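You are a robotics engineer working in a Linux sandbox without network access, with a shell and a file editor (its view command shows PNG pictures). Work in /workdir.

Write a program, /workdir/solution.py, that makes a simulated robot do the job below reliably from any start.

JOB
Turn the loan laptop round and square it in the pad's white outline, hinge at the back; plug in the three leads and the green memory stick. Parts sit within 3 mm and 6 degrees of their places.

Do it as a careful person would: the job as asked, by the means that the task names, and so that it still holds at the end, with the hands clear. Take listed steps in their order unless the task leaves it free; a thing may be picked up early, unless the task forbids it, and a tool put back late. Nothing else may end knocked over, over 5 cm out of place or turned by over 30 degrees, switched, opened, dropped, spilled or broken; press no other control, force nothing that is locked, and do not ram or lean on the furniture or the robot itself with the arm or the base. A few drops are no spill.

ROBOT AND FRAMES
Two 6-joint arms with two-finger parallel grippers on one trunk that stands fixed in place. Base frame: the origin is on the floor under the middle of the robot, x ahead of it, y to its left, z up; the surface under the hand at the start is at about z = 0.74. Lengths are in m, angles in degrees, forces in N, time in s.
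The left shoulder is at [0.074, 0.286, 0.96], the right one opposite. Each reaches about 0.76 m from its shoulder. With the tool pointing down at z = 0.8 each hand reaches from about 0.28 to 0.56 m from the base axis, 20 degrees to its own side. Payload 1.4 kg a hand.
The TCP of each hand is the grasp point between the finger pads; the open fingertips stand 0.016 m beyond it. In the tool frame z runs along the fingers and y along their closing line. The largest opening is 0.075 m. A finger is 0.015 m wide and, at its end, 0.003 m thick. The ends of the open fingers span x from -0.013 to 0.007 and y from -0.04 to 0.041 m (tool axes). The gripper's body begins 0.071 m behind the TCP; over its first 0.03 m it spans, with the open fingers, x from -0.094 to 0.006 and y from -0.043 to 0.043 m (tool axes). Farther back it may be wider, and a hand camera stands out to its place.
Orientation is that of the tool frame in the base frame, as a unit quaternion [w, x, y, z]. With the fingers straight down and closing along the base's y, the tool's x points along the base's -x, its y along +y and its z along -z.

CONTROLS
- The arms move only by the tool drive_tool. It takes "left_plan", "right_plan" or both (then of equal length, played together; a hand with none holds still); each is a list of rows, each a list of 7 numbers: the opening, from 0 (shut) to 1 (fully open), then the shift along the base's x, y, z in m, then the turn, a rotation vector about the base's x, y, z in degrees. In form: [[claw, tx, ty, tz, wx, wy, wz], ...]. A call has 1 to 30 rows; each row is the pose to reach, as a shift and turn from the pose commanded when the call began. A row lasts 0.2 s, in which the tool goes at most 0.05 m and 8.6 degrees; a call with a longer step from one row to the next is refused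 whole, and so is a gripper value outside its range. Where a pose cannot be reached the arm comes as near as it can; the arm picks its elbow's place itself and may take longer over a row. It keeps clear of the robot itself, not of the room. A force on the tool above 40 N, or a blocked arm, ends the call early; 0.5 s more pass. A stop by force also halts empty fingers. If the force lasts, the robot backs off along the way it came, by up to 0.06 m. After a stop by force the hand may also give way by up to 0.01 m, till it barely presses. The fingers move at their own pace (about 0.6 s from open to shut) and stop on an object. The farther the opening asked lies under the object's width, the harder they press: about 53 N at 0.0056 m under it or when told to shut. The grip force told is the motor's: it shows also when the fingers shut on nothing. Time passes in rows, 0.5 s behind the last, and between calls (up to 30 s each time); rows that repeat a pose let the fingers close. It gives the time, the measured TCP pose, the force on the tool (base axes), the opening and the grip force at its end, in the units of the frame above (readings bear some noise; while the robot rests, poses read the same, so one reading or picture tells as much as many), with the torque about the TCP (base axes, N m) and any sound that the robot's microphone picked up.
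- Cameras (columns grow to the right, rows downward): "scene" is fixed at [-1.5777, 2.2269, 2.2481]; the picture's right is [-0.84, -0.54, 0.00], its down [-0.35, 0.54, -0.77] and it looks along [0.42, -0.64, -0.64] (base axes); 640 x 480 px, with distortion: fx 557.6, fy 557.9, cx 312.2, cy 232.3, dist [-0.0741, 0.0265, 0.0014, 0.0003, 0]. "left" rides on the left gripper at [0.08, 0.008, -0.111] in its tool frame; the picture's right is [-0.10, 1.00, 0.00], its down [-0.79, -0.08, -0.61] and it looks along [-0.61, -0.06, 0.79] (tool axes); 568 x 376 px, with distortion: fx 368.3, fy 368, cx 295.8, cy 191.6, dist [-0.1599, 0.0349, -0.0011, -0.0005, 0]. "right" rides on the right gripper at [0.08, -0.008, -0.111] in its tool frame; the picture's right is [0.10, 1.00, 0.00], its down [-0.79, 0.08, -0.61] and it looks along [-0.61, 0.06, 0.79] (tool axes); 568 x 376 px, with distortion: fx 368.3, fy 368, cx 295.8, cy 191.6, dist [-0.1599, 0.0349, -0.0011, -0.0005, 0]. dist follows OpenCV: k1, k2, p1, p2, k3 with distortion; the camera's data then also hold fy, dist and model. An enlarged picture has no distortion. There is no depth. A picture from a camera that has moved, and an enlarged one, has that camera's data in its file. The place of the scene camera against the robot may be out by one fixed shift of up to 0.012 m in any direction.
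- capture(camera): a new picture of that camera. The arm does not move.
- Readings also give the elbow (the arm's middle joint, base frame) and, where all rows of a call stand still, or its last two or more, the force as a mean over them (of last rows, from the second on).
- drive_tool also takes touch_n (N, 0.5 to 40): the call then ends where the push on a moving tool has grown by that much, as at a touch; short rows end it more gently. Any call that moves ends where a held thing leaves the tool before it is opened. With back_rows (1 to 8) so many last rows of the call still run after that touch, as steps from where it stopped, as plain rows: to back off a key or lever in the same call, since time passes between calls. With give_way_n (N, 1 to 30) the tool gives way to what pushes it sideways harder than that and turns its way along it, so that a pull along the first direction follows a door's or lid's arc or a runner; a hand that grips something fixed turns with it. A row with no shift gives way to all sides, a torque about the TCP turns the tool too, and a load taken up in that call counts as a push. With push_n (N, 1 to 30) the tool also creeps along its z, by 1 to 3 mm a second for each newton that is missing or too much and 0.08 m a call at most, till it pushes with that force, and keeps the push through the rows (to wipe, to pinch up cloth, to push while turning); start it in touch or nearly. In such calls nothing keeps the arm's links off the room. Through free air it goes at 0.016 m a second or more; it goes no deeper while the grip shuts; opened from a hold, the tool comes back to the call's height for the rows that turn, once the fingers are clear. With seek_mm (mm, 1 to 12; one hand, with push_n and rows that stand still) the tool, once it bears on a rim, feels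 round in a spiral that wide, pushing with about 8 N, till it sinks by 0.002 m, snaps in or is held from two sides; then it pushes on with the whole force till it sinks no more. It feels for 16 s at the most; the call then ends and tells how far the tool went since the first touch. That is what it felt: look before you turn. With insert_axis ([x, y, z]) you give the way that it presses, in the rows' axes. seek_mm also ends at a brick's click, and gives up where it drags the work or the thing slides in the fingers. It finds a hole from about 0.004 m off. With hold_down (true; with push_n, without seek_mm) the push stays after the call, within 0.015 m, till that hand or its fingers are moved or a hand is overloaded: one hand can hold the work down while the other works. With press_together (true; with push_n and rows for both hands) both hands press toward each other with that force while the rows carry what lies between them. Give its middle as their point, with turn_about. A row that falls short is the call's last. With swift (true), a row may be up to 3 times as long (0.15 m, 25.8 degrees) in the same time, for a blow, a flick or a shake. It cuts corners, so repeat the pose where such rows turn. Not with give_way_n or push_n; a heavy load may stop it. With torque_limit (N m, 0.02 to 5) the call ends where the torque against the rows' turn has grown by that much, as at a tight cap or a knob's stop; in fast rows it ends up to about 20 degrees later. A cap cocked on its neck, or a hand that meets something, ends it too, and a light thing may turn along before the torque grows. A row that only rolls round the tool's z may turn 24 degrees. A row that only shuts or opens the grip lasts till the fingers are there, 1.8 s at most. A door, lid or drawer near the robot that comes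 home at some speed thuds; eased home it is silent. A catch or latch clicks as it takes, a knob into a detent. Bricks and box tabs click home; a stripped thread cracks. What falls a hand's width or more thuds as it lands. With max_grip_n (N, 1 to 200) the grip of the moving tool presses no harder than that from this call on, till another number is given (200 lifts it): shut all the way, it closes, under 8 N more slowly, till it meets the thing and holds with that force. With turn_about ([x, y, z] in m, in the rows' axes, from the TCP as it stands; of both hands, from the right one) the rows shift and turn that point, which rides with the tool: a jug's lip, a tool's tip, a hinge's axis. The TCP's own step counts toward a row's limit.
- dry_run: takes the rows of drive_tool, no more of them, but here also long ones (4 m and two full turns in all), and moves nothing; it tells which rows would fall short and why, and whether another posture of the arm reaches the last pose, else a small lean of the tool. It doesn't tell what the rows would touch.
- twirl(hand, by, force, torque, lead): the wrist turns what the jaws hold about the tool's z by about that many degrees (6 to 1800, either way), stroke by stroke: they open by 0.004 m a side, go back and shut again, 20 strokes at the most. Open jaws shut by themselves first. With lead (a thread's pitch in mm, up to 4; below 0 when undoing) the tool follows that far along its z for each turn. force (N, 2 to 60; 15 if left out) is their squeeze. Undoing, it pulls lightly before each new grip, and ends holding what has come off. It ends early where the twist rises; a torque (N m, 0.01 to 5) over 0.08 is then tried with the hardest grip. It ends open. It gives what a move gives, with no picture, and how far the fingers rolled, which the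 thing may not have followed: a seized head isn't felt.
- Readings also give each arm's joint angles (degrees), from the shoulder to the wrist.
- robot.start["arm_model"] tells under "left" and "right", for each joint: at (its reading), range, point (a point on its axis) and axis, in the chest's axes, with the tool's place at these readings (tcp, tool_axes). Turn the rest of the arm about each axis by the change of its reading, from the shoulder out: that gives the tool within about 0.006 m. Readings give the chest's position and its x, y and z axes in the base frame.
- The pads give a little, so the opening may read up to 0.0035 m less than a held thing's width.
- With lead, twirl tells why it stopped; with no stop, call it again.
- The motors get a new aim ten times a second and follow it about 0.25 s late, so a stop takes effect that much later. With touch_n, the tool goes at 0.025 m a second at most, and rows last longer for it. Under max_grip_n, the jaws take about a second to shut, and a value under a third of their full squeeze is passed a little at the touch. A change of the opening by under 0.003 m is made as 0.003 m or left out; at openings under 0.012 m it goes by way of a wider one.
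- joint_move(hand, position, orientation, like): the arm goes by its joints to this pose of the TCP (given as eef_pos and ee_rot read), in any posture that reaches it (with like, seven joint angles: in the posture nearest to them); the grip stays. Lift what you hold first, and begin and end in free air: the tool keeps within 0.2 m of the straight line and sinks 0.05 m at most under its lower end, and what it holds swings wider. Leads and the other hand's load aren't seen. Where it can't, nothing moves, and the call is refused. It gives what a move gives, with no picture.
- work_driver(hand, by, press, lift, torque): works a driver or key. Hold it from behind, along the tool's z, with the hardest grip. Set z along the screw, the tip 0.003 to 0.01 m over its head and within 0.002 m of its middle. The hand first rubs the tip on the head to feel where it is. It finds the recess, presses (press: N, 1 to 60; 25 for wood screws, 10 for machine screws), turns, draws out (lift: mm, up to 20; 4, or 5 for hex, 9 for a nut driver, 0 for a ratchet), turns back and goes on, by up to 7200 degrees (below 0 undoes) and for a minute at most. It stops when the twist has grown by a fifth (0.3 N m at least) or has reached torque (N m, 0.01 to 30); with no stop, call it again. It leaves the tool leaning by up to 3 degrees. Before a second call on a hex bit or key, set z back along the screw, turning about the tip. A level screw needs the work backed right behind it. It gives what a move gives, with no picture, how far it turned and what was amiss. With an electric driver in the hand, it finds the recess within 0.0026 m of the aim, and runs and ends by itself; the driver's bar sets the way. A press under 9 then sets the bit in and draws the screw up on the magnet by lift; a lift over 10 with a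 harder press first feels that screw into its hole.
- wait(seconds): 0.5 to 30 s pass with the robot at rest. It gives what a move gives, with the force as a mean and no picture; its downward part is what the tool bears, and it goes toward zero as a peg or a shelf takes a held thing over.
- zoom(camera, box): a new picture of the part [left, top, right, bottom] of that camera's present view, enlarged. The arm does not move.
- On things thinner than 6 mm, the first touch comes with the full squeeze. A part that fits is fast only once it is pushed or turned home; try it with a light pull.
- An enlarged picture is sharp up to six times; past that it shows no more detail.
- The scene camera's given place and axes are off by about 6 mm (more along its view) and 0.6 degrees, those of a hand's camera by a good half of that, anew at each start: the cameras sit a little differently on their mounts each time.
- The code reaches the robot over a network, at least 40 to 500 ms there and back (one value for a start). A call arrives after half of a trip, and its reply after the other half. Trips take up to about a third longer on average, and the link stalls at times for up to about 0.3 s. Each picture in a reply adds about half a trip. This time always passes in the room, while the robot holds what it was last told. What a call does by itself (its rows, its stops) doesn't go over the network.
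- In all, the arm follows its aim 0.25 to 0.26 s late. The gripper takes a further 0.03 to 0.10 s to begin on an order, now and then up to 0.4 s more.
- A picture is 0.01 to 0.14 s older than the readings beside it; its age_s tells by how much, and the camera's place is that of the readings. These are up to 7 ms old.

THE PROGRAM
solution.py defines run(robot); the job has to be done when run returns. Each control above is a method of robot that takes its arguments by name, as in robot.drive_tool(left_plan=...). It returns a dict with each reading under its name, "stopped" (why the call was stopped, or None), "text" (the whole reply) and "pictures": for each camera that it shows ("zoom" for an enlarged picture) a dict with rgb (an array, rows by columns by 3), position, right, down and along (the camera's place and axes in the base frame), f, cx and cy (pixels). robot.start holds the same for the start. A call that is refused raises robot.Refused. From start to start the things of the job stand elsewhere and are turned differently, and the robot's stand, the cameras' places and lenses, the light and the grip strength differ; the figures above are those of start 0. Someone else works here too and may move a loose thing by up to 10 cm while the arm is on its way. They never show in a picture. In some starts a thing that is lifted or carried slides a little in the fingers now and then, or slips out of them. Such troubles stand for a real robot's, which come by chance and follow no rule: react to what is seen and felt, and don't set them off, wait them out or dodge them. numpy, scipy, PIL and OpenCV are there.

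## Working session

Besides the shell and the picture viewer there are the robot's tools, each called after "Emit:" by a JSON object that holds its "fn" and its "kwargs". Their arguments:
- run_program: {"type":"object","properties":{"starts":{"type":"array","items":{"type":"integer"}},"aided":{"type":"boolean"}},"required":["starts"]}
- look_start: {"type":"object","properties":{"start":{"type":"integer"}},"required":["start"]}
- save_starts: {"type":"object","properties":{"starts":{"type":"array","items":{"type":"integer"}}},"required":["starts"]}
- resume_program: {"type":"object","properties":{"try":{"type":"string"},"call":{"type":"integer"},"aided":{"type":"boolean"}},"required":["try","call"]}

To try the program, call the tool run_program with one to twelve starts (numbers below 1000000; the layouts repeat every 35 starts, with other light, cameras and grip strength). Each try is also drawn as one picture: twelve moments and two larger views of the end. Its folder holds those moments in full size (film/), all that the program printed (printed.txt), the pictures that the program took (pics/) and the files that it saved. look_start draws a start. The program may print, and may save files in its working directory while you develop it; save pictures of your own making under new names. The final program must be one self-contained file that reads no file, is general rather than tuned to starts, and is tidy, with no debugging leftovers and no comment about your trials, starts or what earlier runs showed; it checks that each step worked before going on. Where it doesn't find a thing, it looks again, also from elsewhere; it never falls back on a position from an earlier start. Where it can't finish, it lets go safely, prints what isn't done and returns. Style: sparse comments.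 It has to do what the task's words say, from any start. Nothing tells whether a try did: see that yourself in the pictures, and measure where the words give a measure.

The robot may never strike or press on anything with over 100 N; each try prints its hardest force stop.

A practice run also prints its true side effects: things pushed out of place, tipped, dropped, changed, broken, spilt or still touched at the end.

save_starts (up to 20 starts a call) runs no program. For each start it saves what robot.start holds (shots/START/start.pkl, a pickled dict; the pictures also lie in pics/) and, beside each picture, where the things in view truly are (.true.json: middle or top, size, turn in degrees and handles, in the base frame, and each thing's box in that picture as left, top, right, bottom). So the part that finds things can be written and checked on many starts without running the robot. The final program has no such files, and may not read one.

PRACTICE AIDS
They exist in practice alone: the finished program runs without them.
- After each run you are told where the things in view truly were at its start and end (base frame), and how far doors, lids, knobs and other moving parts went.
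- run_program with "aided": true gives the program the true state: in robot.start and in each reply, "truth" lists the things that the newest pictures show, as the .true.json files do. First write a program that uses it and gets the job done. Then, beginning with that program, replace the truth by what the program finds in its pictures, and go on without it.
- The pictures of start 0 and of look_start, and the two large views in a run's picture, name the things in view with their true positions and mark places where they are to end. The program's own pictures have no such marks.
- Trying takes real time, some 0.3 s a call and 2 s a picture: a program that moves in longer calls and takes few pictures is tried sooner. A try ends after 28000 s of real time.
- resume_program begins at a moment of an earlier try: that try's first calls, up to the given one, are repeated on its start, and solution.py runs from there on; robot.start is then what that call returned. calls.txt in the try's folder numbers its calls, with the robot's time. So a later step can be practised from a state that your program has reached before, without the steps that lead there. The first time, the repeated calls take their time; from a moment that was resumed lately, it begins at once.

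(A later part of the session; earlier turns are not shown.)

```bash
cd /workdir && cat src/a_arm.py src/z_main.py && cat tools/full.py tools/dbg.py
```

```text
"""Square the loan laptop in the pad's outline, then plug in its three leads and the memory stick.

Places are in the pad's frame (origin in the middle of the outline, x to the back) unless named otherwise.
"""
import copy
import itertools

import cv2
import numpy as np
from scipy.ndimage import gaussian_filter1d, map_coordinates
from scipy.spatial.transform import Rotation

DEG = np.pi / 180
EX, EY, EZ = np.eye(3)
DOWN = np.diag([-1.0, 1.0, -1.0])
norm = np.linalg.norm

OPENING = 0.075
FINGERTIP = np.array([0.005, 0, 0.016])
FINGER = np.array([[x, side * y, z] for side in (-1, 1) for x, y, z in (
    (0.001, 0.003, 0), (-0.006, 0.003, 0), (0.002, 0.007, -0.017), (-0.014, 0.007, -0.017))])
STIFFNESS = np.array([80.0, 80.0, 80.0, 10.0, 10.0, 10.0])
LAG = np.array([0.3, 0.7, 0.75, 0.6, 0.6, 0.55]) * DEG
SLACK = np.array([0.15, 0.17, 0.22, 0.3, 0.3, 0.3]) * DEG


class Trouble(Exception):
    """A step did not work."""


def rmat(v):
    return Rotation.from_rotvec(v).as_matrix()


def rvec(R):
    return Rotation.from_matrix(R).as_rotvec()


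def skew(a):
    return np.array([[0, -a[2], a[1]], [a[2], 0, -a[0]], [-a[1], a[0], 0]])


def about(axis, angle):
    K = skew(axis)
    return np.eye(3) + np.sin(angle) * K + (1 - np.cos(angle)) * K @ K


def rz(angle):
    return about(EZ, angle)


def wrap(angle):
    return (angle + np.pi) % (2 * np.pi) - np.pi


def unit(v):
    return v / (norm(v, axis=-1, keepdims=True) + 1e-12)


def compose(a, b):
    return a[0] + a[1] @ b[0], a[1] @ b[1]


def inverse(a):
    return -a[0] @ a[1], a[1].T


def camera_of(picture):
    return np.array(picture['position']), rmat(rvec(np.column_stack([picture[k] for k in ('right', 'down', 'along')])))


class Arm:
    """One soft arm, commanded joint by joint: q is where it reads, aim is what it was last told."""

    def __init__(self, robot, hand):
        self.robot, self.hand = robot, hand
        self.side = 1 if hand == 'left' else -1
        model, chest = robot.start['arm_model'][hand], np.array(robot.start['chest position'])
        self.used = [i for i, a in enumerate(model['axis']) if norm(a) > 0.5]
        self.zero = np.array(model['at'])[self.used] * DEG
        self.limits = np.array(model['range'])[self.used] * DEG
        self.points = np.array(model['point'])[self.used] + chest
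        self.axes = unit(np.array(model['axis'])[self.used])
        self.tcp = np.array(model['tcp']) + chest
        self.tool = rmat(rvec(np.array(model['tool_axes']).T))
        tcp, R, _, P = self.chain(np.array([0, 0, 90, 90, 90, 0]) * DEG)
        self.shoulder, self.upper, self.fore = P[1], P[2] - P[1], P[3] - P[2]
        self.drop = P[3, 2] - P[4, 2]
        self.wrist = (np.array([P[3, 0], P[3, 1], P[4, 2]]) - tcp) @ R
        self.read(robot.start)
        self.mount = self.mounting(robot.start['pictures'][hand])
        self.aim, self.claw, self.extra = self.q.copy(), min(1.0, self.gap / OPENING), np.zeros((2, 6))

    def chain(self, q):
        """Base-frame TCP, tool axes, Jacobian and joint places."""
        R, t, axes, points = np.eye(3), np.zeros(3), [], []
        for axis, point, angle in zip(self.axes, self.points, q - self.zero):
            axes.append(R @ axis)
            points.append(R @ point + t)
            turn = about(axis, angle)
            t, R = t + R @ (point - turn @ point), R @ turn
        tcp, axes, points = R @ self.tcp + t, np.array(axes), np.array(points)
        return tcp, R @ self.tool, np.vstack([np.cross(axes, tcp - points).T, axes.T]), points

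    def solve(self, p, R):
        """Joint angles for base-frame poses, and their least distance from a limit (below 0: out of reach)."""
        w = p + R @ self.wrist - self.points[0]
        heading = np.arctan2(w[..., 1], w[..., 0])
        out = np.stack([np.cos(heading), np.sin(heading), 0 * heading], -1)
        across = np.cross(EZ, out)
        z = R[..., 2]
        pitch = np.arctan2((z * out).sum(-1), z[..., 2]) % (2 * np.pi)
        r = norm(w[..., :2], axis=-1) - (self.shoulder - self.points[0])[0] - self.drop * np.sin(pitch)
        h = w[..., 2] + (self.points[0] - self.shoulder)[2] - self.drop * np.cos(pitch)
        a, b = norm(self.upper), norm(self.fore)
        cos = (r * r + h * h - a * a - b * b) / (2 * a * b)
        bend = np.arccos(np.clip(cos, -1, 1))
        lift = np.arctan2(r, h) - np.arctan2(b * np.sin(bend), a + b * np.cos(bend))
        elbow = bend + np.arctan2(self.fore[2], self.fore[0])
        hinge = np.cos(pitch)[..., None] * out - np.sin(pitch)[..., None] * EZ
        roll = np.arctan2((R[..., 1] * hinge).sum(-1), (R[..., 0] * hinge).sum(-1))
        lean = np.arcsin(np.clip((z * across).sum(-1), -1, 1))
        q = np.stack([-self.side * heading, lift, elbow, pitch - lift - elbow,
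                      np.pi / 2 + self.side * lean, self.side * roll], -1)
        margin = np.minimum(q - self.limits[:, 0], self.limits[:, 1] - q).min(-1)
        return q, np.minimum(margin, np.where(cos < 1, bend - 15 * DEG, -cos))

    def read(self, reply):
        self.q = np.array(reply[self.hand + '_joint angles'])[self.used] * DEG
        self.gap = reply[self.hand + '_finger_gap']
        self.refine(reply[self.hand + '_eef_pos'], Rotation.from_quat(np.roll(reply[self.hand + '_ee_rot'], -1)).as_matrix())

    def refine(self, told_tcp, told_axes):
        """Bring the joint angles into line with a reading of the tool's pose."""
        tcp, R, J, _ = self.chain(self.q)
        weight = np.repeat([1 / 1e-4, 1 / 1.2e-3], 3)
        error, J = np.r_[told_tcp - tcp, rvec(told_axes @ R.T)] * weight, J * weight[:, None]
        self.q = self.q + np.linalg.solve(J.T @ J + np.eye(6) / 7e-4 ** 2, J.T @ error)

    def mounting(self, picture):
        return compose(inverse(self.chain(self.q)[:2]), camera_of(picture))

    def catch_up(self, picture):
        """The soft joints may creep on after a move; the camera's place tells how far."""
        if norm(self.mounting(picture)[0] - self.mount[0]) > 0.0005:
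            self.refine(*compose(camera_of(picture), inverse(self.mount)))

    def rows(self, aims):
        p0, R0 = self.chain(self.aim)[:2]
        poses = [self.chain(aim)[:2] for aim in aims]
        return [[self.claw, *map(float, p - p0), *map(float, rvec(R @ R0.T) / DEG)] for p, R in poses]

    def ramp(self, goal, least=1, start=None, pace=1.0):
        start = self.aim if start is None else start
        p0, R0 = self.chain(start)[:2]
        p, R, J, _ = self.chain(goal)
        speed = np.maximum(np.abs(J @ (goal - start)), np.abs(self.chain(start)[2] @ (goal - start)))
        n = max(least, int(np.ceil(max(norm(speed[:3]) / 0.035, norm(speed[3:]) / (7 * DEG)) / pace)))
        return [start + (goal - start) * k / n for k in range(1, n + 1)]

    def load(self, force, q=None, point=FINGERTIP):
        """The lead that the aim needs for this point of the tool to press with this force."""
        _, R, J, _ = self.chain(self.q if q is None else q)
        return J.T @ np.r_[force, np.cross(R @ point, force)] / STIFFNESS

    def lag(self, q):
        """How far friction holds each joint back; the shoulder's grows with its load."""
        return LAG + np.eye(6)[1] * 0.7 * DEG * max(np.sin(q[1]), 0)

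    def lead(self, q, way):
        """How far the aim has to be ahead of joints that come to q this way."""
        return (0.92 * self.lag(q) + np.where(way > 0, *self.extra)) * np.clip(way / SLACK, -1, 1)

    def learn(self, q, way):
        """Adapt the lead to how far the joints stopped short of q."""
        short = np.clip(way / SLACK, -1, 1) * np.clip(q - self.q, -0.6 * DEG, 0.6 * DEG)
        self.extra = np.clip(self.extra + 0.6 * short * [way > 0, way < 0], -0.6 * LAG, DEG)

    def step(self, shift):
        """The joints' turn that shifts the tool by a little."""
        return np.linalg.solve(self.chain(self.q)[2], np.r_[shift, 0, 0, 0])


class Body:
    """Both arms, and the calls that move them."""

    def __init__(self, robot):
        self.robot = robot
        self.left, self.right = self.arms = [Arm(robot, hand) for hand in ('left', 'right')]
        self.reply, self.snapped = robot.start, False

    def take(self, reply):
        self.reply = reply
        self.snapped |= 'snap' in reply.get('heard', '')
        for arm in self.arms:
            arm.read(reply)

    def anchor(self, arm, q):
        """Go to q by an absolute move, after which the aim is known."""
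        p, R = arm.chain(q)[:2]
        like = np.zeros(7)
        like[arm.used] = q / DEG
        turn = np.roll(Rotation.from_matrix(R).as_quat(), 1)
        self.take(self.robot.joint_move(hand=arm.hand, position=p.tolist(), orientation=turn.tolist(),
                                        like=like.tolist()))
        arm.aim = q.copy()

    def play(self, plans, hold=0, **options):
        """Play lists of aims for one arm or both."""
        length = max(map(len, plans.values())) + hold
        plans = {arm: aims + aims[-1:] * (length - len(aims)) for arm, aims in plans.items()}
        for k in range(0, length, 30):
            self.take(self.robot.drive_tool(**{arm.hand + '_plan': arm.rows(aims[k:k + 30])
                                               for arm, aims in plans.items()}, **options))
            for arm, aims in plans.items():
                arm.aim = aims[k:k + 30][-1].copy()
            why = self.reply['stopped'] or next((key for key in self.reply if 'out of reach' in key), None)
            if why:
                for arm in plans:
                    self.recover(arm)
                raise Trouble(f'a move ended early: {why}')

    def recover(self, arm):
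        """Make the aim known again after a move that was cut short."""
        for _ in range(5):
            try:
                return self.anchor(arm, np.clip(arm.q, arm.limits[:, 0] + 0.5 * DEG, arm.limits[:, 1] - 0.5 * DEG))
            except self.robot.Refused:
                self.take(self.robot.drive_tool(**{arm.hand + '_plan': [[arm.claw, 0.01, 0, 0.015, 0, 0, 0]]}))

    def can_go(self, arm, *path):
        return 'every row is in reach' in self.robot.dry_run(**{arm.hand + '_plan': arm.rows(path)})

    def go(self, arm, *path, hold=2, pace=1.0):
        aims = [arm.aim]
        for q in path[:-1]:
            aims += arm.ramp(q, start=aims[-1], pace=pace)
        last = path[-1] + arm.lead(path[-1], path[-1] - (path[-2] if len(path) > 1 else arm.q))
        self.play({arm: aims[1:] + arm.ramp(last, start=aims[-1], pace=pace)}, hold)

    def grip(self, arm, width, hold=3):
        arm.claw = width / OPENING
        self.play({arm: [arm.aim]}, hold)


class Job:
    """The steps in their order; after any trouble it frees the hands, looks again and goes on with what is left."""

    ROUNDS, TRIES = 20, 5

    def __init__(self, robot):
        self.body = Body(robot)
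        self.world = World(self.body)
        self.eyes = Eyes(self.body, self.world)
        self.pusher = Pusher(self.eyes)
        self.plugger = Plugger(self.pusher)
        self.begun, self.tries = False, {part: 0 for part in self.world.parts}

    def attempt(self, step):
        try:
            step()
            return True
        except (Trouble, self.body.robot.Refused) as trouble:
            print('Trouble:', trouble)
            return False

    def square(self, within):
        """Look where the laptop is, and square it if it stands farther off than this."""
        self.eyes.survey(self.body.right, max(0.001, 0.05 * misfit(self.world.laptop)))
        if not self.pusher.squared(within):
            self.pusher.square()

    def work(self):
        if not self.begun:
            self.eyes.begin()
            self.begun = True
        if self.world.found:
            self.square(0.002)
        else:
            self.eyes.locate()
            self.pusher.square()
        for part in self.world.parts:
            if not part.home and self.tries[part] < self.TRIES:
                self.tries[part] += 1
                self.plugger.plug(part)
        self.square(0.0016)
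        self.eyes.rest(self.body.left)
        self.plugger.inspect([part for part in self.world.parts if part.home])

    def run(self):
        for _ in range(self.ROUNDS):
            if self.attempt(self.work):
                break
            self.attempt(self.plugger.free_hands)
        for arm in self.body.arms:
            self.attempt(lambda: self.eyes.rest(arm))
        if not (self.world.found and self.pusher.squared(0.003)):
            print('Not done: the laptop is not square in the outline.')
        for part in self.world.parts:
            if not part.home:
                print(f'Not done: the {part.name} is not plugged in.')


def run(robot):
    Job(robot).run()
def go(robot, job=None):
    job = job or Job(robot); w, b, g = job.world, job.body, job.plugger; f = g.fetcher; A = b.right; trace_fits(robot)
    def wrap_(obj, name, before=None, after=None):
        fn = getattr(obj, name)
        def call(*a, **k):
            before and before(*a, **k)
            r = fn(*a, **k)
            after and after(r, *a, **k)
            return r
        setattr(obj, name, call)
    def P(*a): trace(robot.n, *a)
    def lap(): return f'lap {mm(w.laptop[:2])} {w.laptop[2]/DEG:.1f} true {lapt(robot, w)}'
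    st = dict(presses=[], strokes=0, picks=0, scans=0)
    def count(k): st[k] += 1
    wrap_(job.pusher, 'stroke', None, lambda r, arm, k, l: (count('strokes'), P('stroke', arm.hand, k, mm(l), r)))
    wrap_(job.eyes, 'look', None, lambda v, arm: P('  look', arm.hand, int(v.sound), int(v.placed), len(v.ports), lap()))
    wrap_(job.eyes, 'look_over', None, lambda r, *a: (count('scans'), P('scan', mm(r[0].p), round(float(a[1] @ r[1] / a[1].sum()), 2))))
    def plug0(part): P('=====', part.name); snap(robot, f'plug_{part.colour}_{job.tries[part]}', b, w)
    wrap_(g, 'plug', plug0)
    wrap_(f, 'hover', None, lambda r, part, pose: P('hover', mm(pose[0]), r and (mm(r[0]), round(yaw_of(r[1])/DEG)), tru(robot, w, part), f.grip and (round(f.grip.tilt/DEG), round(f.grip.roll/DEG), f.grip.by_ends)))
    wrap_(f, 'take', None, lambda r, part, pose: (count('picks'), P('take', r, A.gap, mm(w.tip(A)), 'miss', mm(w.tip(A) - f.grip.at(pose)[0]))))
    wrap_(f, 'gauge', None, lambda r, part: P('gauged', mm(f.source[0]), tru(robot, w, part)))
    def held(v, part):
        P('   held', mm(part.pose[0]), tru(robot, w, part), 'nose', mm(g.nose(part)))
        if -0.04 < g.nose(part)[1] < -0.02 and STUDY:
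            pose = f.held(part); z = job.eyes.close_up(v, pose[0], 0.028); PAIRS.append((robot.n, part.colour, z.p, z.R, pose))
            part.fit(z, pose, np.array([0.0001, 0.003, 0.003, 4 * DEG, 0.1 * DEG, 0.1 * DEG]), (0.004, 0.002, 0.001, 0.0006), True)
    wrap_(f, 'look', None, held)
    def slid0(part, v): st['g'] = part.grasp
    wrap_(f, 'follow_slide', slid0, lambda r, part, v: part.grasp is not st['g'] and (st['presses'].append('SLIDE'), P('SLIDE', mm(part.grasp[0] - st['g'][0]))))
    wrap_(f, 'creep', None, lambda r, q, *a: [P('     creep', mm(g.nose(p)), mm(g.bearing(p))) for p in w.parts if p.grasp])
    wrap_(g, 'line_up', None, lambda r, part, aside: P('lined', mm(aside), mm(g.nose(part)), 'twist', round(part.twist/DEG), 'q', A.q/DEG))
    wrap_(g, 'squeeze', None, lambda r, q, part, F, **k: (F and st.update(F=F), P('   F', F, mm(g.nose(part)), np.array(b.reply['right_wrist_force']), np.array(b.reply['left_wrist_force']), sounds(b))))
    wrap_(g, 'press', None, lambda r, part, aside, **k: (st['presses'].append(f"{'' if A in w.sighted else 'UNSIGHTED'}{part.colour[0]}{st['F']}{'+' if b.snapped else '-'}"), P('PRESS', part.colour, 'IN' if b.snapped else 'MISS', mm(r), mm(g.nose(part)))))
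    wrap_(g, 'seen_home', None, lambda r, part, v: P('seen_home', part.colour, r, tru(robot, w, part)))
    wrap_(b, 'take', None, lambda r, reply: (reply.get('heard') not in (None, 'snap') or reply.get('stopped')) and P('!!!', reply.get('heard'), reply.get('stopped')))
    wrap_(g, 'free_hands', lambda: P('TROUBLE'))
    job.run(); pickle.dump(PAIRS, open('pairs.pkl', 'wb'))
    print('END', lap(), [int(p.home) for p in w.parts], round(b.reply['clock']), 's', robot.n, 'calls', ' '.join(st['presses']), 'strokes', st['strokes'], 'picks', st['picks'], 'scans', st['scans'])
STUDY = False; PAIRS = []
def resumed(robot, path):
    s = pickle.load(open(path, 'rb')); robot.start = s['start']; robot.n = s['n']; robot.truth = s['truth']
    job = Job(robot); b, w = job.body, job.world; w.x[:] = s['x']; w.P[:] = s['P']; w.found = job.begun = True; b.take(s['reply'])
    for a, (aim, claw, seen) in zip(b.arms, s['arms']): a.aim, a.claw, w.seen_at[a] = aim, claw, seen
    for p, st in zip(w.parts, s['parts']): p.pose, p.grasp, p.home = st
    w.sighted = {a for a in b.arms if a.hand in s['sighted']}
    LOG[0] = ('start', path, s['start'])
    square = job.square
    def first(within): job.square = square
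    job.square = first
    return job


import pickle, time, os
np.set_printoptions(precision=1, suppress=True, linewidth=200)
LOG = []
class Spy:
    def __init__(s, robot): s._r = robot; s.start = robot.start; s.Refused = robot.Refused; s.n = 0; s.truth = {}; s.w = None; LOG.append(('start', None, robot.start))
    def __getattr__(s, name):
        if name.startswith('__'): raise AttributeError(name)
        def call(**kw):
            r = getattr(s._r, name)(**kw); s.n += 1
            for t in r.get('truth') or []: s.truth[t['name']] = t
            LOG.append((name, kw, r)); return r
        return call
def trace(*a):
    with open('trace.txt', 'a') as f: print(*a, file=f)
def dump(): pickle.dump(LOG, open('log.pkl', 'wb'))
def mm(v): return np.round(np.asarray(v)*1000, 1)
def snap(robot, name, b, w, **extra):
    pickle.dump(dict(start=robot.start, n=robot.n, truth=robot.truth, x=w.x, P=w.P, reply=b.reply, extra=extra, parts=[(p.pose, p.grasp, p.home) for p in w.parts], sighted=[a.hand for a in w.sighted],
                     arms=[(a.aim, a.claw, w.seen_at[a]) for a in b.arms]), open(f'snap_{name}.pkl', 'wb'))
    trace('SNAP', name, robot.n)
def restore(robot, path):
    s = pickle.load(open(path, 'rb')); robot.start = s['start']; robot.n = s['n']; robot.truth = s['truth']
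    b = Body(robot); w = World(b); e = Eyes(b, w); w.x[:len(s['x'])] = s['x']; w.P[:len(s['x']), :len(s['x'])] = s['P']; w.found = True; b.take(s['reply'])
    for a, (aim, claw, seen) in zip(b.arms, s['arms']): a.aim, a.claw, w.seen_at[a] = aim, claw, seen
    for p, st in zip(w.parts, s.get('parts', [])): p.pose, p.grasp, p.home = st
    w.sighted = {a for a in b.arms if a.hand in s.get('sighted', [])}
    LOG[0] = ('start', path, s['start'])
    return b, w, e, s['extra']
def origin(w): return np.r_[np.round((w.x[:2]-[0.02, 0.045])/0.05)*0.05+[0.02, 0.045], 0.741]
def lapt(robot, w):
    t = robot.truth.get('loan laptop')
    return (mm(t['centre'][:2]-origin(w)[:2]), t['yaw']+90) if t else None
def run(robot):
    robot = Spy(robot)
    try: go(robot)
    finally: dump(); save_fits()

NAMES = ('black power plug', 'yellow network plug', 'white screen plug', 'green memory stick')
def draw_part(im,v,part,pose,z=1,col=(0,0,255),o=(0,0)):
    p,R=pose; P=part.silhouette((v.p-p)@R)[0]; P=np.vstack([P,[0,part.half[1]+part.nose,0]])
    for u in v.project(p+P@R.T): cv2.circle(im,tuple(np.round(((u-o+0.5)*z-0.5)*16).astype(int)),20,col,-1,cv2.LINE_AA,4)
FITS = []
def trace_fits(robot):
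    fit = Part.fit
    def f(s, view, pose, sigma, *a, **k):
        r = fit(s, view, pose, sigma, *a, **k)
        if not view.dist.any():
            im = (255*(view.rgb[:, :, ::-1]/255.)**0.7).astype(np.uint8).copy(); draw_part(im, view, s, pose, col=(255, 200, 0)); draw_part(im, view, s, r[0])
            for u in [view.project(from_laptop(view.laptop, s.port))]: cv2.drawMarker(im, tuple(int(k) for k in u), (0, 255, 0), 0, 14)
            d = mm((r[0][0]-pose[0])@pose[1]); im = im[::-1, ::-1].copy(); cv2.putText(im, f'{robot.n} {r[1]:.2f} {d}', (3, 18), 0, 0.6, (0, 255, 255), 2); FITS.append(im)
            trace('     fit', robot.n, s.colour, round(r[1], 2), d, rvec(pose[1].T@r[0][1])/DEG)
        return r
    Part.fit = f
def save_fits():
    for k in range(0, len(FITS), 20):
        ims = [cv2.resize(i, (426, 282), interpolation=cv2.INTER_AREA) for i in FITS[k:k+20]]; ims += [ims[0]*0]*(-len(ims) % 4)
        cv2.imwrite(f'fits{k//20}.png', np.vstack([np.hstack(ims[i:i+4]) for i in range(0, len(ims), 4)]))
def tru(robot, w, part):
    t = robot.truth.get(NAMES[w.parts.index(part)])
    if not t: return None
    c = np.array(t['centre'])-origin(w); R = rz(t['yaw']*DEG)
    return mm(c-R[:, 1]*(part.nose-0.01*part.corded)/2), t['yaw'], t.get('tilt')
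def sounds(b): return [v for k, v in b.reply.items() if 'sound' in k or 'heard' in k] + [l for l in b.reply['text'].split('\n') if 'click' in l or 'thud' in l]
```

```bash
cd /workdir && cat src/c_world.py src/d_look.py
```

```text
class World:
    """A Kalman filter over the pad's place, the laptop's pose and the errors of both arms and their cameras."""

    ORIGIN, YAW, LAPTOP = slice(0, 3), 3, slice(4, 7)
    PLAY = 0.13 * DEG

    def __init__(self, body):
        per_arm = np.r_[np.array([0.8, 0.8, 0.8, 2.2, 2.2, 2.8]) * DEG, [self.PLAY] * 6,
                        np.array([0.05, 0.05, 0.2, 0.2]) * DEG, [0.0028] * 3, [0.25 * DEG] * 3]
        self.P = np.diag(np.r_[0.15, 0.15, 0.002, 0.5 * DEG, 0.1, 0.1, 1.0, per_arm, per_arm] ** 2)
        self.x = np.zeros(len(self.P))
        self.x[self.ORIGIN] = 0.4, 0.15, 0.74 - TABLE  # only where the search for the pad begins
        self.at = {body.left: 7, body.right: 7 + len(per_arm)}
        for at in self.at.values():
            self.x[at + 12:at + 16] = np.array([0.03, 0.03, 0.3, 0.3]) * DEG
        self.seen_at = {arm: arm.q.copy() for arm in body.arms}
        self.found, self.parts, self.sighted = False, make_parts(), set()

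    @property
    def laptop(self):
        return np.r_[self.x[4:6], wrap(self.x[6])]

    @staticmethod
    def sag(arm, q):
        """How each flex term turns the joints under the arm's own weight."""
        tcp, R, J, P = arm.chain(q)
        masses = ((P[1] + P[2]) / 2, 10), ((P[2] + P[3]) / 2, 8), ((P[3] + P[4]) / 2, 4), (tcp + R @ [0.03, 0, -0.11], 9)
        torque = [sum(weight * np.cross(EZ, p - P[j]) @ J[3:, j] for p, weight in masses[j - 1:]) for j in range(1, 5)]
        return np.vstack([np.zeros(4), np.diag(torque), np.zeros(4)])

    def offsets(self, arm, q):
        x = self.x[self.at[arm]:]
        return x[:6] + x[6:12] + self.sag(arm, q) @ x[12:16]

    def to_pad(self, p):
        return (p - self.x[self.ORIGIN]) @ rz(self.x[self.YAW])

    def to_base(self, p):
        return p @ rz(self.x[self.YAW]).T + self.x[self.ORIGIN]

    def tool(self, arm, q=None):
        """Where the tool truly is when the joints read q."""
        q = arm.q if q is None else q
        p, R = arm.chain(q + self.offsets(arm, q))[:2]
        return self.to_pad(p), rz(-self.x[self.YAW]) @ R

    def tip(self, arm, q=None):
        p, R = self.tool(arm, q)
        return p + R @ FINGERTIP

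    def joints(self, arm, p, R):
        """The readings that put the tool at this pose, and their margin to the limits."""
        q, margin = arm.solve(self.to_base(p), rz(self.x[self.YAW]) @ R)
        q = q - self.offsets(arm, q)
        return q, min(margin, (q - arm.limits[:, 0]).min(), (arm.limits[:, 1] - q).min())

    def reach(self, arm, tip, R):
        """The readings that put the fingertips at this place."""
        q, margin = self.joints(arm, tip - R @ FINGERTIP, R)
        if margin < -3 * DEG:
            raise Trouble(f"a place is out of the {arm.hand} hand's reach")
        return np.clip(q, arm.limits[:, 0] + DEG, arm.limits[:, 1] - DEG)

    def place_camera(self, view):
        """Set the view's pose from the state; gives how camera and laptop depend on the state."""
        arm, at = view.arm, self.at[view.arm]
        tcp, R, J, _ = arm.chain(view.q + self.offsets(arm, view.q))
        lever, back = R @ (view.mount + self.x[at + 16:at + 19]), rz(-self.x[self.YAW])
        view.p, view.R = self.to_pad(tcp + lever), back @ R @ rmat(self.x[at + 19:at + 22]) @ view.mount_axes
        view.laptop = self.laptop
        J = np.vstack([back @ (J[:3] - skew(lever) @ J[3:]), back @ J[3:]])
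        H = np.zeros((9, len(self.x)))
        H[:3, :3], H[:6, 3], H[6:, self.LAPTOP] = -back, np.r_[np.cross(view.p, EZ), -EZ], np.eye(3)
        H[:6, at:at + 16] = np.hstack([J, J, J @ self.sag(arm, view.q)])
        H[:3, at + 16:at + 19] = H[3:6, at + 19:at + 22] = back @ R
        return H

    def moved(self, arm):
        """Let the joints' play drift with the way that they have gone since the last picture."""
        keep = 0.97 * np.exp(-norm(arm.q - self.seen_at[arm]) / (25 * DEG))
        i = np.arange(6, 12) + self.at[arm]
        self.x[i] *= keep
        self.P[i] *= keep
        self.P[:, i] *= keep
        self.P[i, i] += (1 - keep ** 2) * self.PLAY ** 2
        self.seen_at[arm] = arm.q.copy()

    def expect_laptop(self, pose, spread):
        """Take the laptop to be at this pose, give or take so many metres."""
        self.x[self.LAPTOP] = pose
        self.P[self.LAPTOP] = self.P[:, self.LAPTOP] = 0
        self.P[self.LAPTOP, self.LAPTOP] = np.diag([1, 1, 40]) * spread ** 2

    def update(self, misses, sigma):
        """Take in a measurement whose misses should be nought, unless it is far off; tells whether it was taken."""
        def at(x):
            self.x = x
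            return np.atleast_1d(misses())

        x = self.x
        r, J = linearise(at, x)
        weight = np.linalg.inv(J @ self.P @ J.T + sigma ** 2 * np.eye(len(r)))
        gain = self.P @ J.T @ weight * (r @ weight @ r < 25)
        self.x, self.P = x - gain @ r, self.P - gain @ J @ self.P
        return gain.any()

    def sight_fingers(self, view):
        """Learn from the fingertips' place in the picture how the camera sits on the hand."""
        pixel, at = fingertip_pixel(view), self.at[view.arm] + 16
        seen = lambda x: view.pixels((FINGERTIP - view.mount - x[:3]) @ rmat(x[3:6]) @ view.mount_axes)
        if pixel is not None and self.update(lambda: seen(self.x[at:]) - pixel, 0.3):
            self.sighted.add(view.arm)

    def align(self, view, start, with_laptop=True):
        """Fit camera and laptop to the picture's edges; gives the new state and how well it fits."""
        H = self.place_camera(view)
        S = H @ self.P @ H.T + 1e-10 * np.eye(9)
        prior, p0, R0, pose0, x = np.linalg.inv(S), view.p, view.R, self.laptop, np.r_[start, 0, 0, 0]
        info, ports = None, list(view.ports.items()) * with_laptop
        for reach in (14, 14, 10, 6, 4, 3):
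            view.p, view.R = p0 + x[:3], rmat(x[3:6]) @ R0
            marks = match_marks(view, pose0 + x[6:], reach)
            for (part, pixel), axis in itertools.product(ports, np.eye(2)):
                marks = [np.append(column, [row], 0) for column, row in zip(marks, (part.port, pixel, axis, True, True, PORT, 4))]
            P, hit, normal, found, due, kind, group = marks
            wanted = with_laptop | (kind <= LINE)
            found &= wanted & (np.bincount(group[found], minlength=5) >= [5, 5, 5, 5, 0])[group]

            def misses(y):
                W = np.where(kind[:, None] > LINE, from_laptop(pose0 + y[6:], P), P)
                return ((view.pixels((W - p0 - y[:3]) @ rmat(y[3:6]) @ R0) - hit) * normal).sum(1)

            for _ in range(3):
                r, J = linearise(misses, x)
                scale = reach / 3.5
                slack = 0 if info is None or reach < 6 else 4 * (J @ np.linalg.inv(info) * J).sum(1)
                w = WEIGHT[kind] * found / (1 + r ** 2 / (scale ** 2 + slack)) ** 2 / min(scale, 1.4) ** 2
                info = J.T @ (J * w[:, None]) + prior
                x = x - np.linalg.solve(info, J.T @ (w * r) + prior @ x)
        good, after, gain = found & (np.abs(r) < 1.6), np.linalg.inv(info), self.P @ H.T @ prior
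        hits, due = (np.bincount(group[part], minlength=5) * [1, 1, 1, 1, 8] for part in (good, good | wanted & due))
        sound = x @ prior @ x < 70 and (hits + (10 if hits[4] else 4) > 0.6 * due).all() and hits.sum() > (0.6 if hits[4] else 0.7) * due.sum()
        return dict(x=self.x + gain @ x, P=self.P - gain @ (S - after) @ gain.T, sound=sound, pad=hits[:2].sum(),
                    laptop=hits[2:].sum(), score=2 * hits.sum() - due.sum(), both=hits[2:4].min() >= 6 or hits[4] > 16)

    def spread(self):
        """How unsure the laptop's corners are, in metres."""
        return np.sqrt(np.diag(self.P)[self.LAPTOP] @ [1, 1, 0.03])

    def observe(self, view, other):
        """Take in a picture. Its 'placed' tells whether the pad was made out, its 'sound' whether the laptop was too."""
        self.moved(view.arm)
        if view.arm not in self.sighted:
            self.sight_fingers(view)
        H = self.place_camera(view)
        tcp, R, _, P = other.chain(other.q)
        for a, b, radius in ((P[2], P[3], 0.05), (P[3], tcp - 0.09 * R[:, 2], 0.07), (tcp - 0.06 * R[:, 2], tcp, 0.04),
                             (tcp + R @ [0.08, 0, -0.11], tcp + R @ [-0.06, 0, -0.09], 0.05)):
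            view.cover(self.to_pad(a), self.to_pad(b), radius)
        view.boxes = [part.box(part.pose or part.seat(self.laptop)) for part in self.parts if part.pose or part.home]
        pixels = {part: part.port_pixel(view) for part in self.parts if self.found}
        view.ports = {part: pixel for part, pixel in pixels.items() if pixel is not None}
        starts = [np.zeros(6)]
        if (H @ self.P @ H.T)[3:6, 3:6].trace() > (1.2 * DEG) ** 2:
            starts += pad_guesses(view, 0.03 if self.found else 0.2, 2.5 * DEG)
        self.P[self.LAPTOP, self.LAPTOP] += np.diag([1, 1, 40]) * 0.0003 ** 2
        fit = self.found and self.track(view, starts, True) or self.search(view, starts)
        view.sound = bool(fit)
        fit = fit or self.found and self.track(view, starts, False)
        view.placed = bool(fit)
        if fit:
            self.x, self.P, self.found = fit['x'], (fit['P'] + fit['P'].T) / 2, True
        self.place_camera(view)

    def track(self, view, starts, with_laptop):
        """Fit the picture from where things are expected, if need be with more play in the joints."""
        P, joints = self.P, np.arange(6, 12) + self.at[view.arm]
        for play in (0, 3 * self.PLAY):
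            self.P = P.copy()
            self.P[joints, joints] += play ** 2
            fit = max((self.align(view, start, with_laptop) for start in starts), key=lambda fit: fit['score'])
            self.P = P
            if fit['sound'] and fit['pad'] + fit['laptop'] > (20 if len(starts) == 1 else 70):
                return fit
        return None

    def search(self, view, starts):
        """Look for the laptop anywhere on the pad; once it has been found, it is known roughly which way round it lies."""
        x, P, fits = self.x.copy(), self.P.copy(), []
        for start in starts:
            self.place_camera(view)
            view.p, view.R = view.p + start[:3], rmat(start[3:]) @ view.R
            poses = [pose + [0, 0, turn] for pose in laptop_guesses(view) for turn in (0, np.pi)] if view.p[2] > 0.18 else []
            if self.found:
                poses = [x[self.LAPTOP]] + [pose for pose in poses if abs(wrap(pose[2] - x[6])) < 60 * DEG]
            for pose in poses:
                self.expect_laptop(pose, 0.015 if self.found else 0.02)
                fits.append(self.align(view, start))
        self.x, self.P = x, P
        fits.sort(key=lambda fit: -fit['score'])
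        if not (fits and fits[0]['sound'] and fits[0]['both'] and fits[0]['pad'] > 30 and fits[0]['laptop'] > 35):
            return None
        rivals = [fit['score'] for fit in fits if abs(wrap(fit['x'][6] - fits[0]['x'][6])) > 0.5]
        return max(rivals, default=-np.inf) < fits[0]['score'] - 30 and fits[0]


def facing(heading, tilt=0.0, roll=0.0):
    """Tool axes: the camera looks toward heading, the fingers lean that way by tilt and to its left by roll."""
    return rz(heading) @ about(EX, roll) @ about(EY, -tilt) @ DOWN


class Eyes:
    """Takes pictures and keeps the world up to date with them."""

    REST = np.array([0.24, 0.44, 0.93])
    FIRST_LOOKS = ((0.27, 0.2, 1.0), (0.27, 0.08, 0.97), (0.27, 0.33, 0.98), (0.33, 0.2, 0.97), (0.3, 0.44, 0.97))
    RIGHT_LOOKS = ((0.28, -0.03, 0.93), (0.33, -0.1, 0.92), (0.24, 0.03, 0.91), (0.25, -0.12, 0.95))

    def __init__(self, body, world):
        self.body, self.world = body, world
        self.last = {arm: View(body.robot.start['pictures'][arm.hand], arm) for arm in body.arms}

    def other(self, arm):
        return self.body.right if arm is self.body.left else self.body.left

    def resting(self, arm):
        return arm.solve(self.REST * [1, arm.side, 1], DOWN)[0]

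    def capture(self, arm):
        picture = self.body.robot.capture(camera=arm.hand)['pictures'][arm.hand]
        arm.catch_up(picture)
        return View(picture, arm)

    def look(self, arm):
        view = self.last[arm] = self.capture(arm)
        self.world.observe(view, self.other(arm))
        return view

    def sight_fingers(self, arm):
        """Show the camera its own fingertips against bare desk."""
        for dx, dy in itertools.product((0, 0.05), (0, -0.06, 0.05)):
            if arm not in self.world.sighted:
                self.body.go(arm, arm.solve((self.REST + [dx, dy, 0]) * [1, arm.side, 1], DOWN)[0])
                self.world.sight_fingers(self.capture(arm))

    def close_up(self, view, P, half_width):
        """An enlarged picture round the point P."""
        (h, w), uv = view.lum.shape, view.project(P)
        half = np.clip(half_width * view.f[0] / ((P - view.p) @ view.R[:, 2]), w / 12, w / 4) * np.array([1, h / w])
        middle = np.clip(uv, half, [w, h] - half)
        box = [int(round(u)) for u in np.r_[middle - half, middle + half]]
        picture = self.body.robot.zoom(camera=view.arm.hand, box=box)['pictures']['zoom']
        view.arm.catch_up(picture)
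        zoom = View(picture, view.arm, view)
        self.world.place_camera(zoom)
        return zoom

    def look_over(self, P, worth):
        """Look with the right hand from where it sees most of these points; gives the view and which it shows well."""
        body, world, arm = self.body, self.world, self.body.right
        plan, rated = copy.copy(self.last[arm]), []
        clear = cv2.erode(1 - finger_mask(arm.hand, 0, plan.free.shape).astype(np.uint8), disk(45), borderValue=0) > 0
        shown = lambda view: view.inside(clear, view.project(P)) & (norm(P - view.p, axis=1) < 1.4 * view.p[2])
        middle = worth ** 4 @ P / (worth ** 4).sum()
        for dx, dy, tilt, turn in itertools.product(np.arange(-0.27, 0.1, 0.06), np.arange(-0.12, 0.13, 0.06),
                                                    (-28, -12, 4, 20), (-0.5, 0, 0.5)):
            p = np.r_[middle[:2] + [dx, dy], 0.16]
            way = world.to_base(p) - arm.points[0]
            R = facing(np.arctan2(way[1], way[0]) + turn, tilt * DEG)
            q, margin = world.joints(arm, p, R)
            if margin > 8 * DEG and world.to_base(p)[0] > 0.22 and p[0] < 0.15 and p[1] < -0.1:
                plan.p, plan.R = p + R @ plan.mount, R @ plan.mount_axes
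                rated.append((worth @ shown(plan) / worth.sum() - 0.02 * norm(q - arm.q), q))
        for _, q in sorted(rated, key=lambda item: -item[0])[:30]:
            if body.can_go(arm, q):
                self.travel(arm, q)
                body.grip(arm, 0, hold=1)
                body.anchor(arm, q)
                view = self.look(arm)
                return view, shown(view)
        raise Trouble('the right hand found no place to look from')

    def viewpoints(self, arm):
        """Joint angles from which this hand would see the laptop, best first."""
        world, pose, found = self.world, self.world.laptop, []
        view = copy.copy(self.last[arm])
        view.free = ~finger_mask(arm.hand, arm.claw, view.free.shape)
        away = world.tool(self.other(arm))[0]
        for dx, dy, z, turn, tilt in itertools.product((-0.2, -0.13, -0.06, 0.01), np.arange(-0.4, 0.41, 0.1),
                                                       (0.16, 0.22), (-0.3, 0.3), (0, -0.35)):
            p = np.array([pose[0] + dx, pose[1] + dy, z])
            R = facing(np.arctan2(-dy, 0.04 - dx) + turn, tilt)
            q, margin = world.joints(arm, p, R)
            base = world.to_base(p)
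            if margin < 5 * DEG or base[0] < 0.22 or arm.side * base[1] < -0.12 or norm((p - away)[:2]) < 0.3:
                continue
            view.p, view.R = p + R @ view.mount, R @ view.mount_axes
            worth = np.ones(4)
            for kind, group, _, W, _, _ in marks_in_view(view, pose):
                weight = (0.2 if kind == FOOT else 1) * (0.35 / norm(W - view.p, axis=1)) ** 2
                worth += np.bincount(group, np.minimum(weight, 1.5), 4)
            found.append((np.array([0.7, 0.7, 1, 1]) @ (1 / worth) + 0.01 * norm(q - arm.q), q))
        return [q for _, q in sorted(found, key=lambda item: item[0])]

    def travel(self, arm, *path, floor=0.06):
        """Go through path, rising first if the fingertips are below floor."""
        p, R = self.world.tool(arm)
        rise = floor - self.world.tip(arm)[2]
        first = [self.world.joints(arm, p + rise * EZ, R)[0]] if rise > 0.005 else []
        self.body.go(arm, *first, *path)

    def rest(self, arm):
        if norm(arm.q - self.resting(arm)) > 10 * DEG:
            self.travel(arm, self.resting(arm))

    def begin(self):
        """Bring both hands to known places and shut them."""
        body = self.body
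        for arm in (body.right, body.left):
            body.anchor(arm, self.resting(arm))
            arm.claw = 0.0
        body.play({arm: [arm.aim] for arm in body.arms}, hold=3)
        self.sight_fingers(body.right)

    def locate(self):
        """Find the pad and the laptop afresh, first with the left hand's camera, then with the right one's."""
        body, world = self.body, self.world
        world.found = False
        for arm in (body.right, body.left):
            self.rest(arm)
            arm.claw = 0.0
        for heading, p in itertools.product((0, 25 * DEG, -25 * DEG), np.array(self.FIRST_LOOKS)):
            body.go(body.left, body.left.solve(p, facing(heading))[0])
            if self.look(body.left).sound:
                break
        else:
            raise Trouble('the pad and the laptop were not found')
        self.rest(body.left)
        corner = world.to_base(np.r_[-OUTLINE, 0])
        for p in np.array(self.RIGHT_LOOKS):
            p[1] += min(corner[1], 0.0)
            body.go(body.right, body.right.solve(p, facing(np.arctan2(corner[1] + 0.06 - p[1], corner[0] + 0.12 - p[0])))[0])
            if self.look(body.right).placed:
                return
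        raise Trouble('the right hand could not find the pad')

    def survey(self, first, spread):
        """Look from as many places as it takes to be this sure of the laptop, if need be with the other hand too."""
        for arm in (first, self.other(first)):
            self.rest(self.other(arm))
            arm.claw, tried = 0.0, []
            for _ in range(4):
                fresh = [q for q in self.viewpoints(arm) if all(norm(q - old) > 30 * DEG for old in tried)]
                if not fresh:
                    break
                tried.append(fresh[0])
                self.travel(arm, fresh[0])
                self.body.anchor(arm, fresh[0])
                if self.look(arm).sound:
                    if self.world.spread() < spread:
                        return
                    spread *= 1.5
                elif len(tried) > 1:
                    self.world.expect_laptop(self.world.laptop, 0.015)
        self.world.found = False
        raise Trouble('the laptop could not be seen well enough')
```

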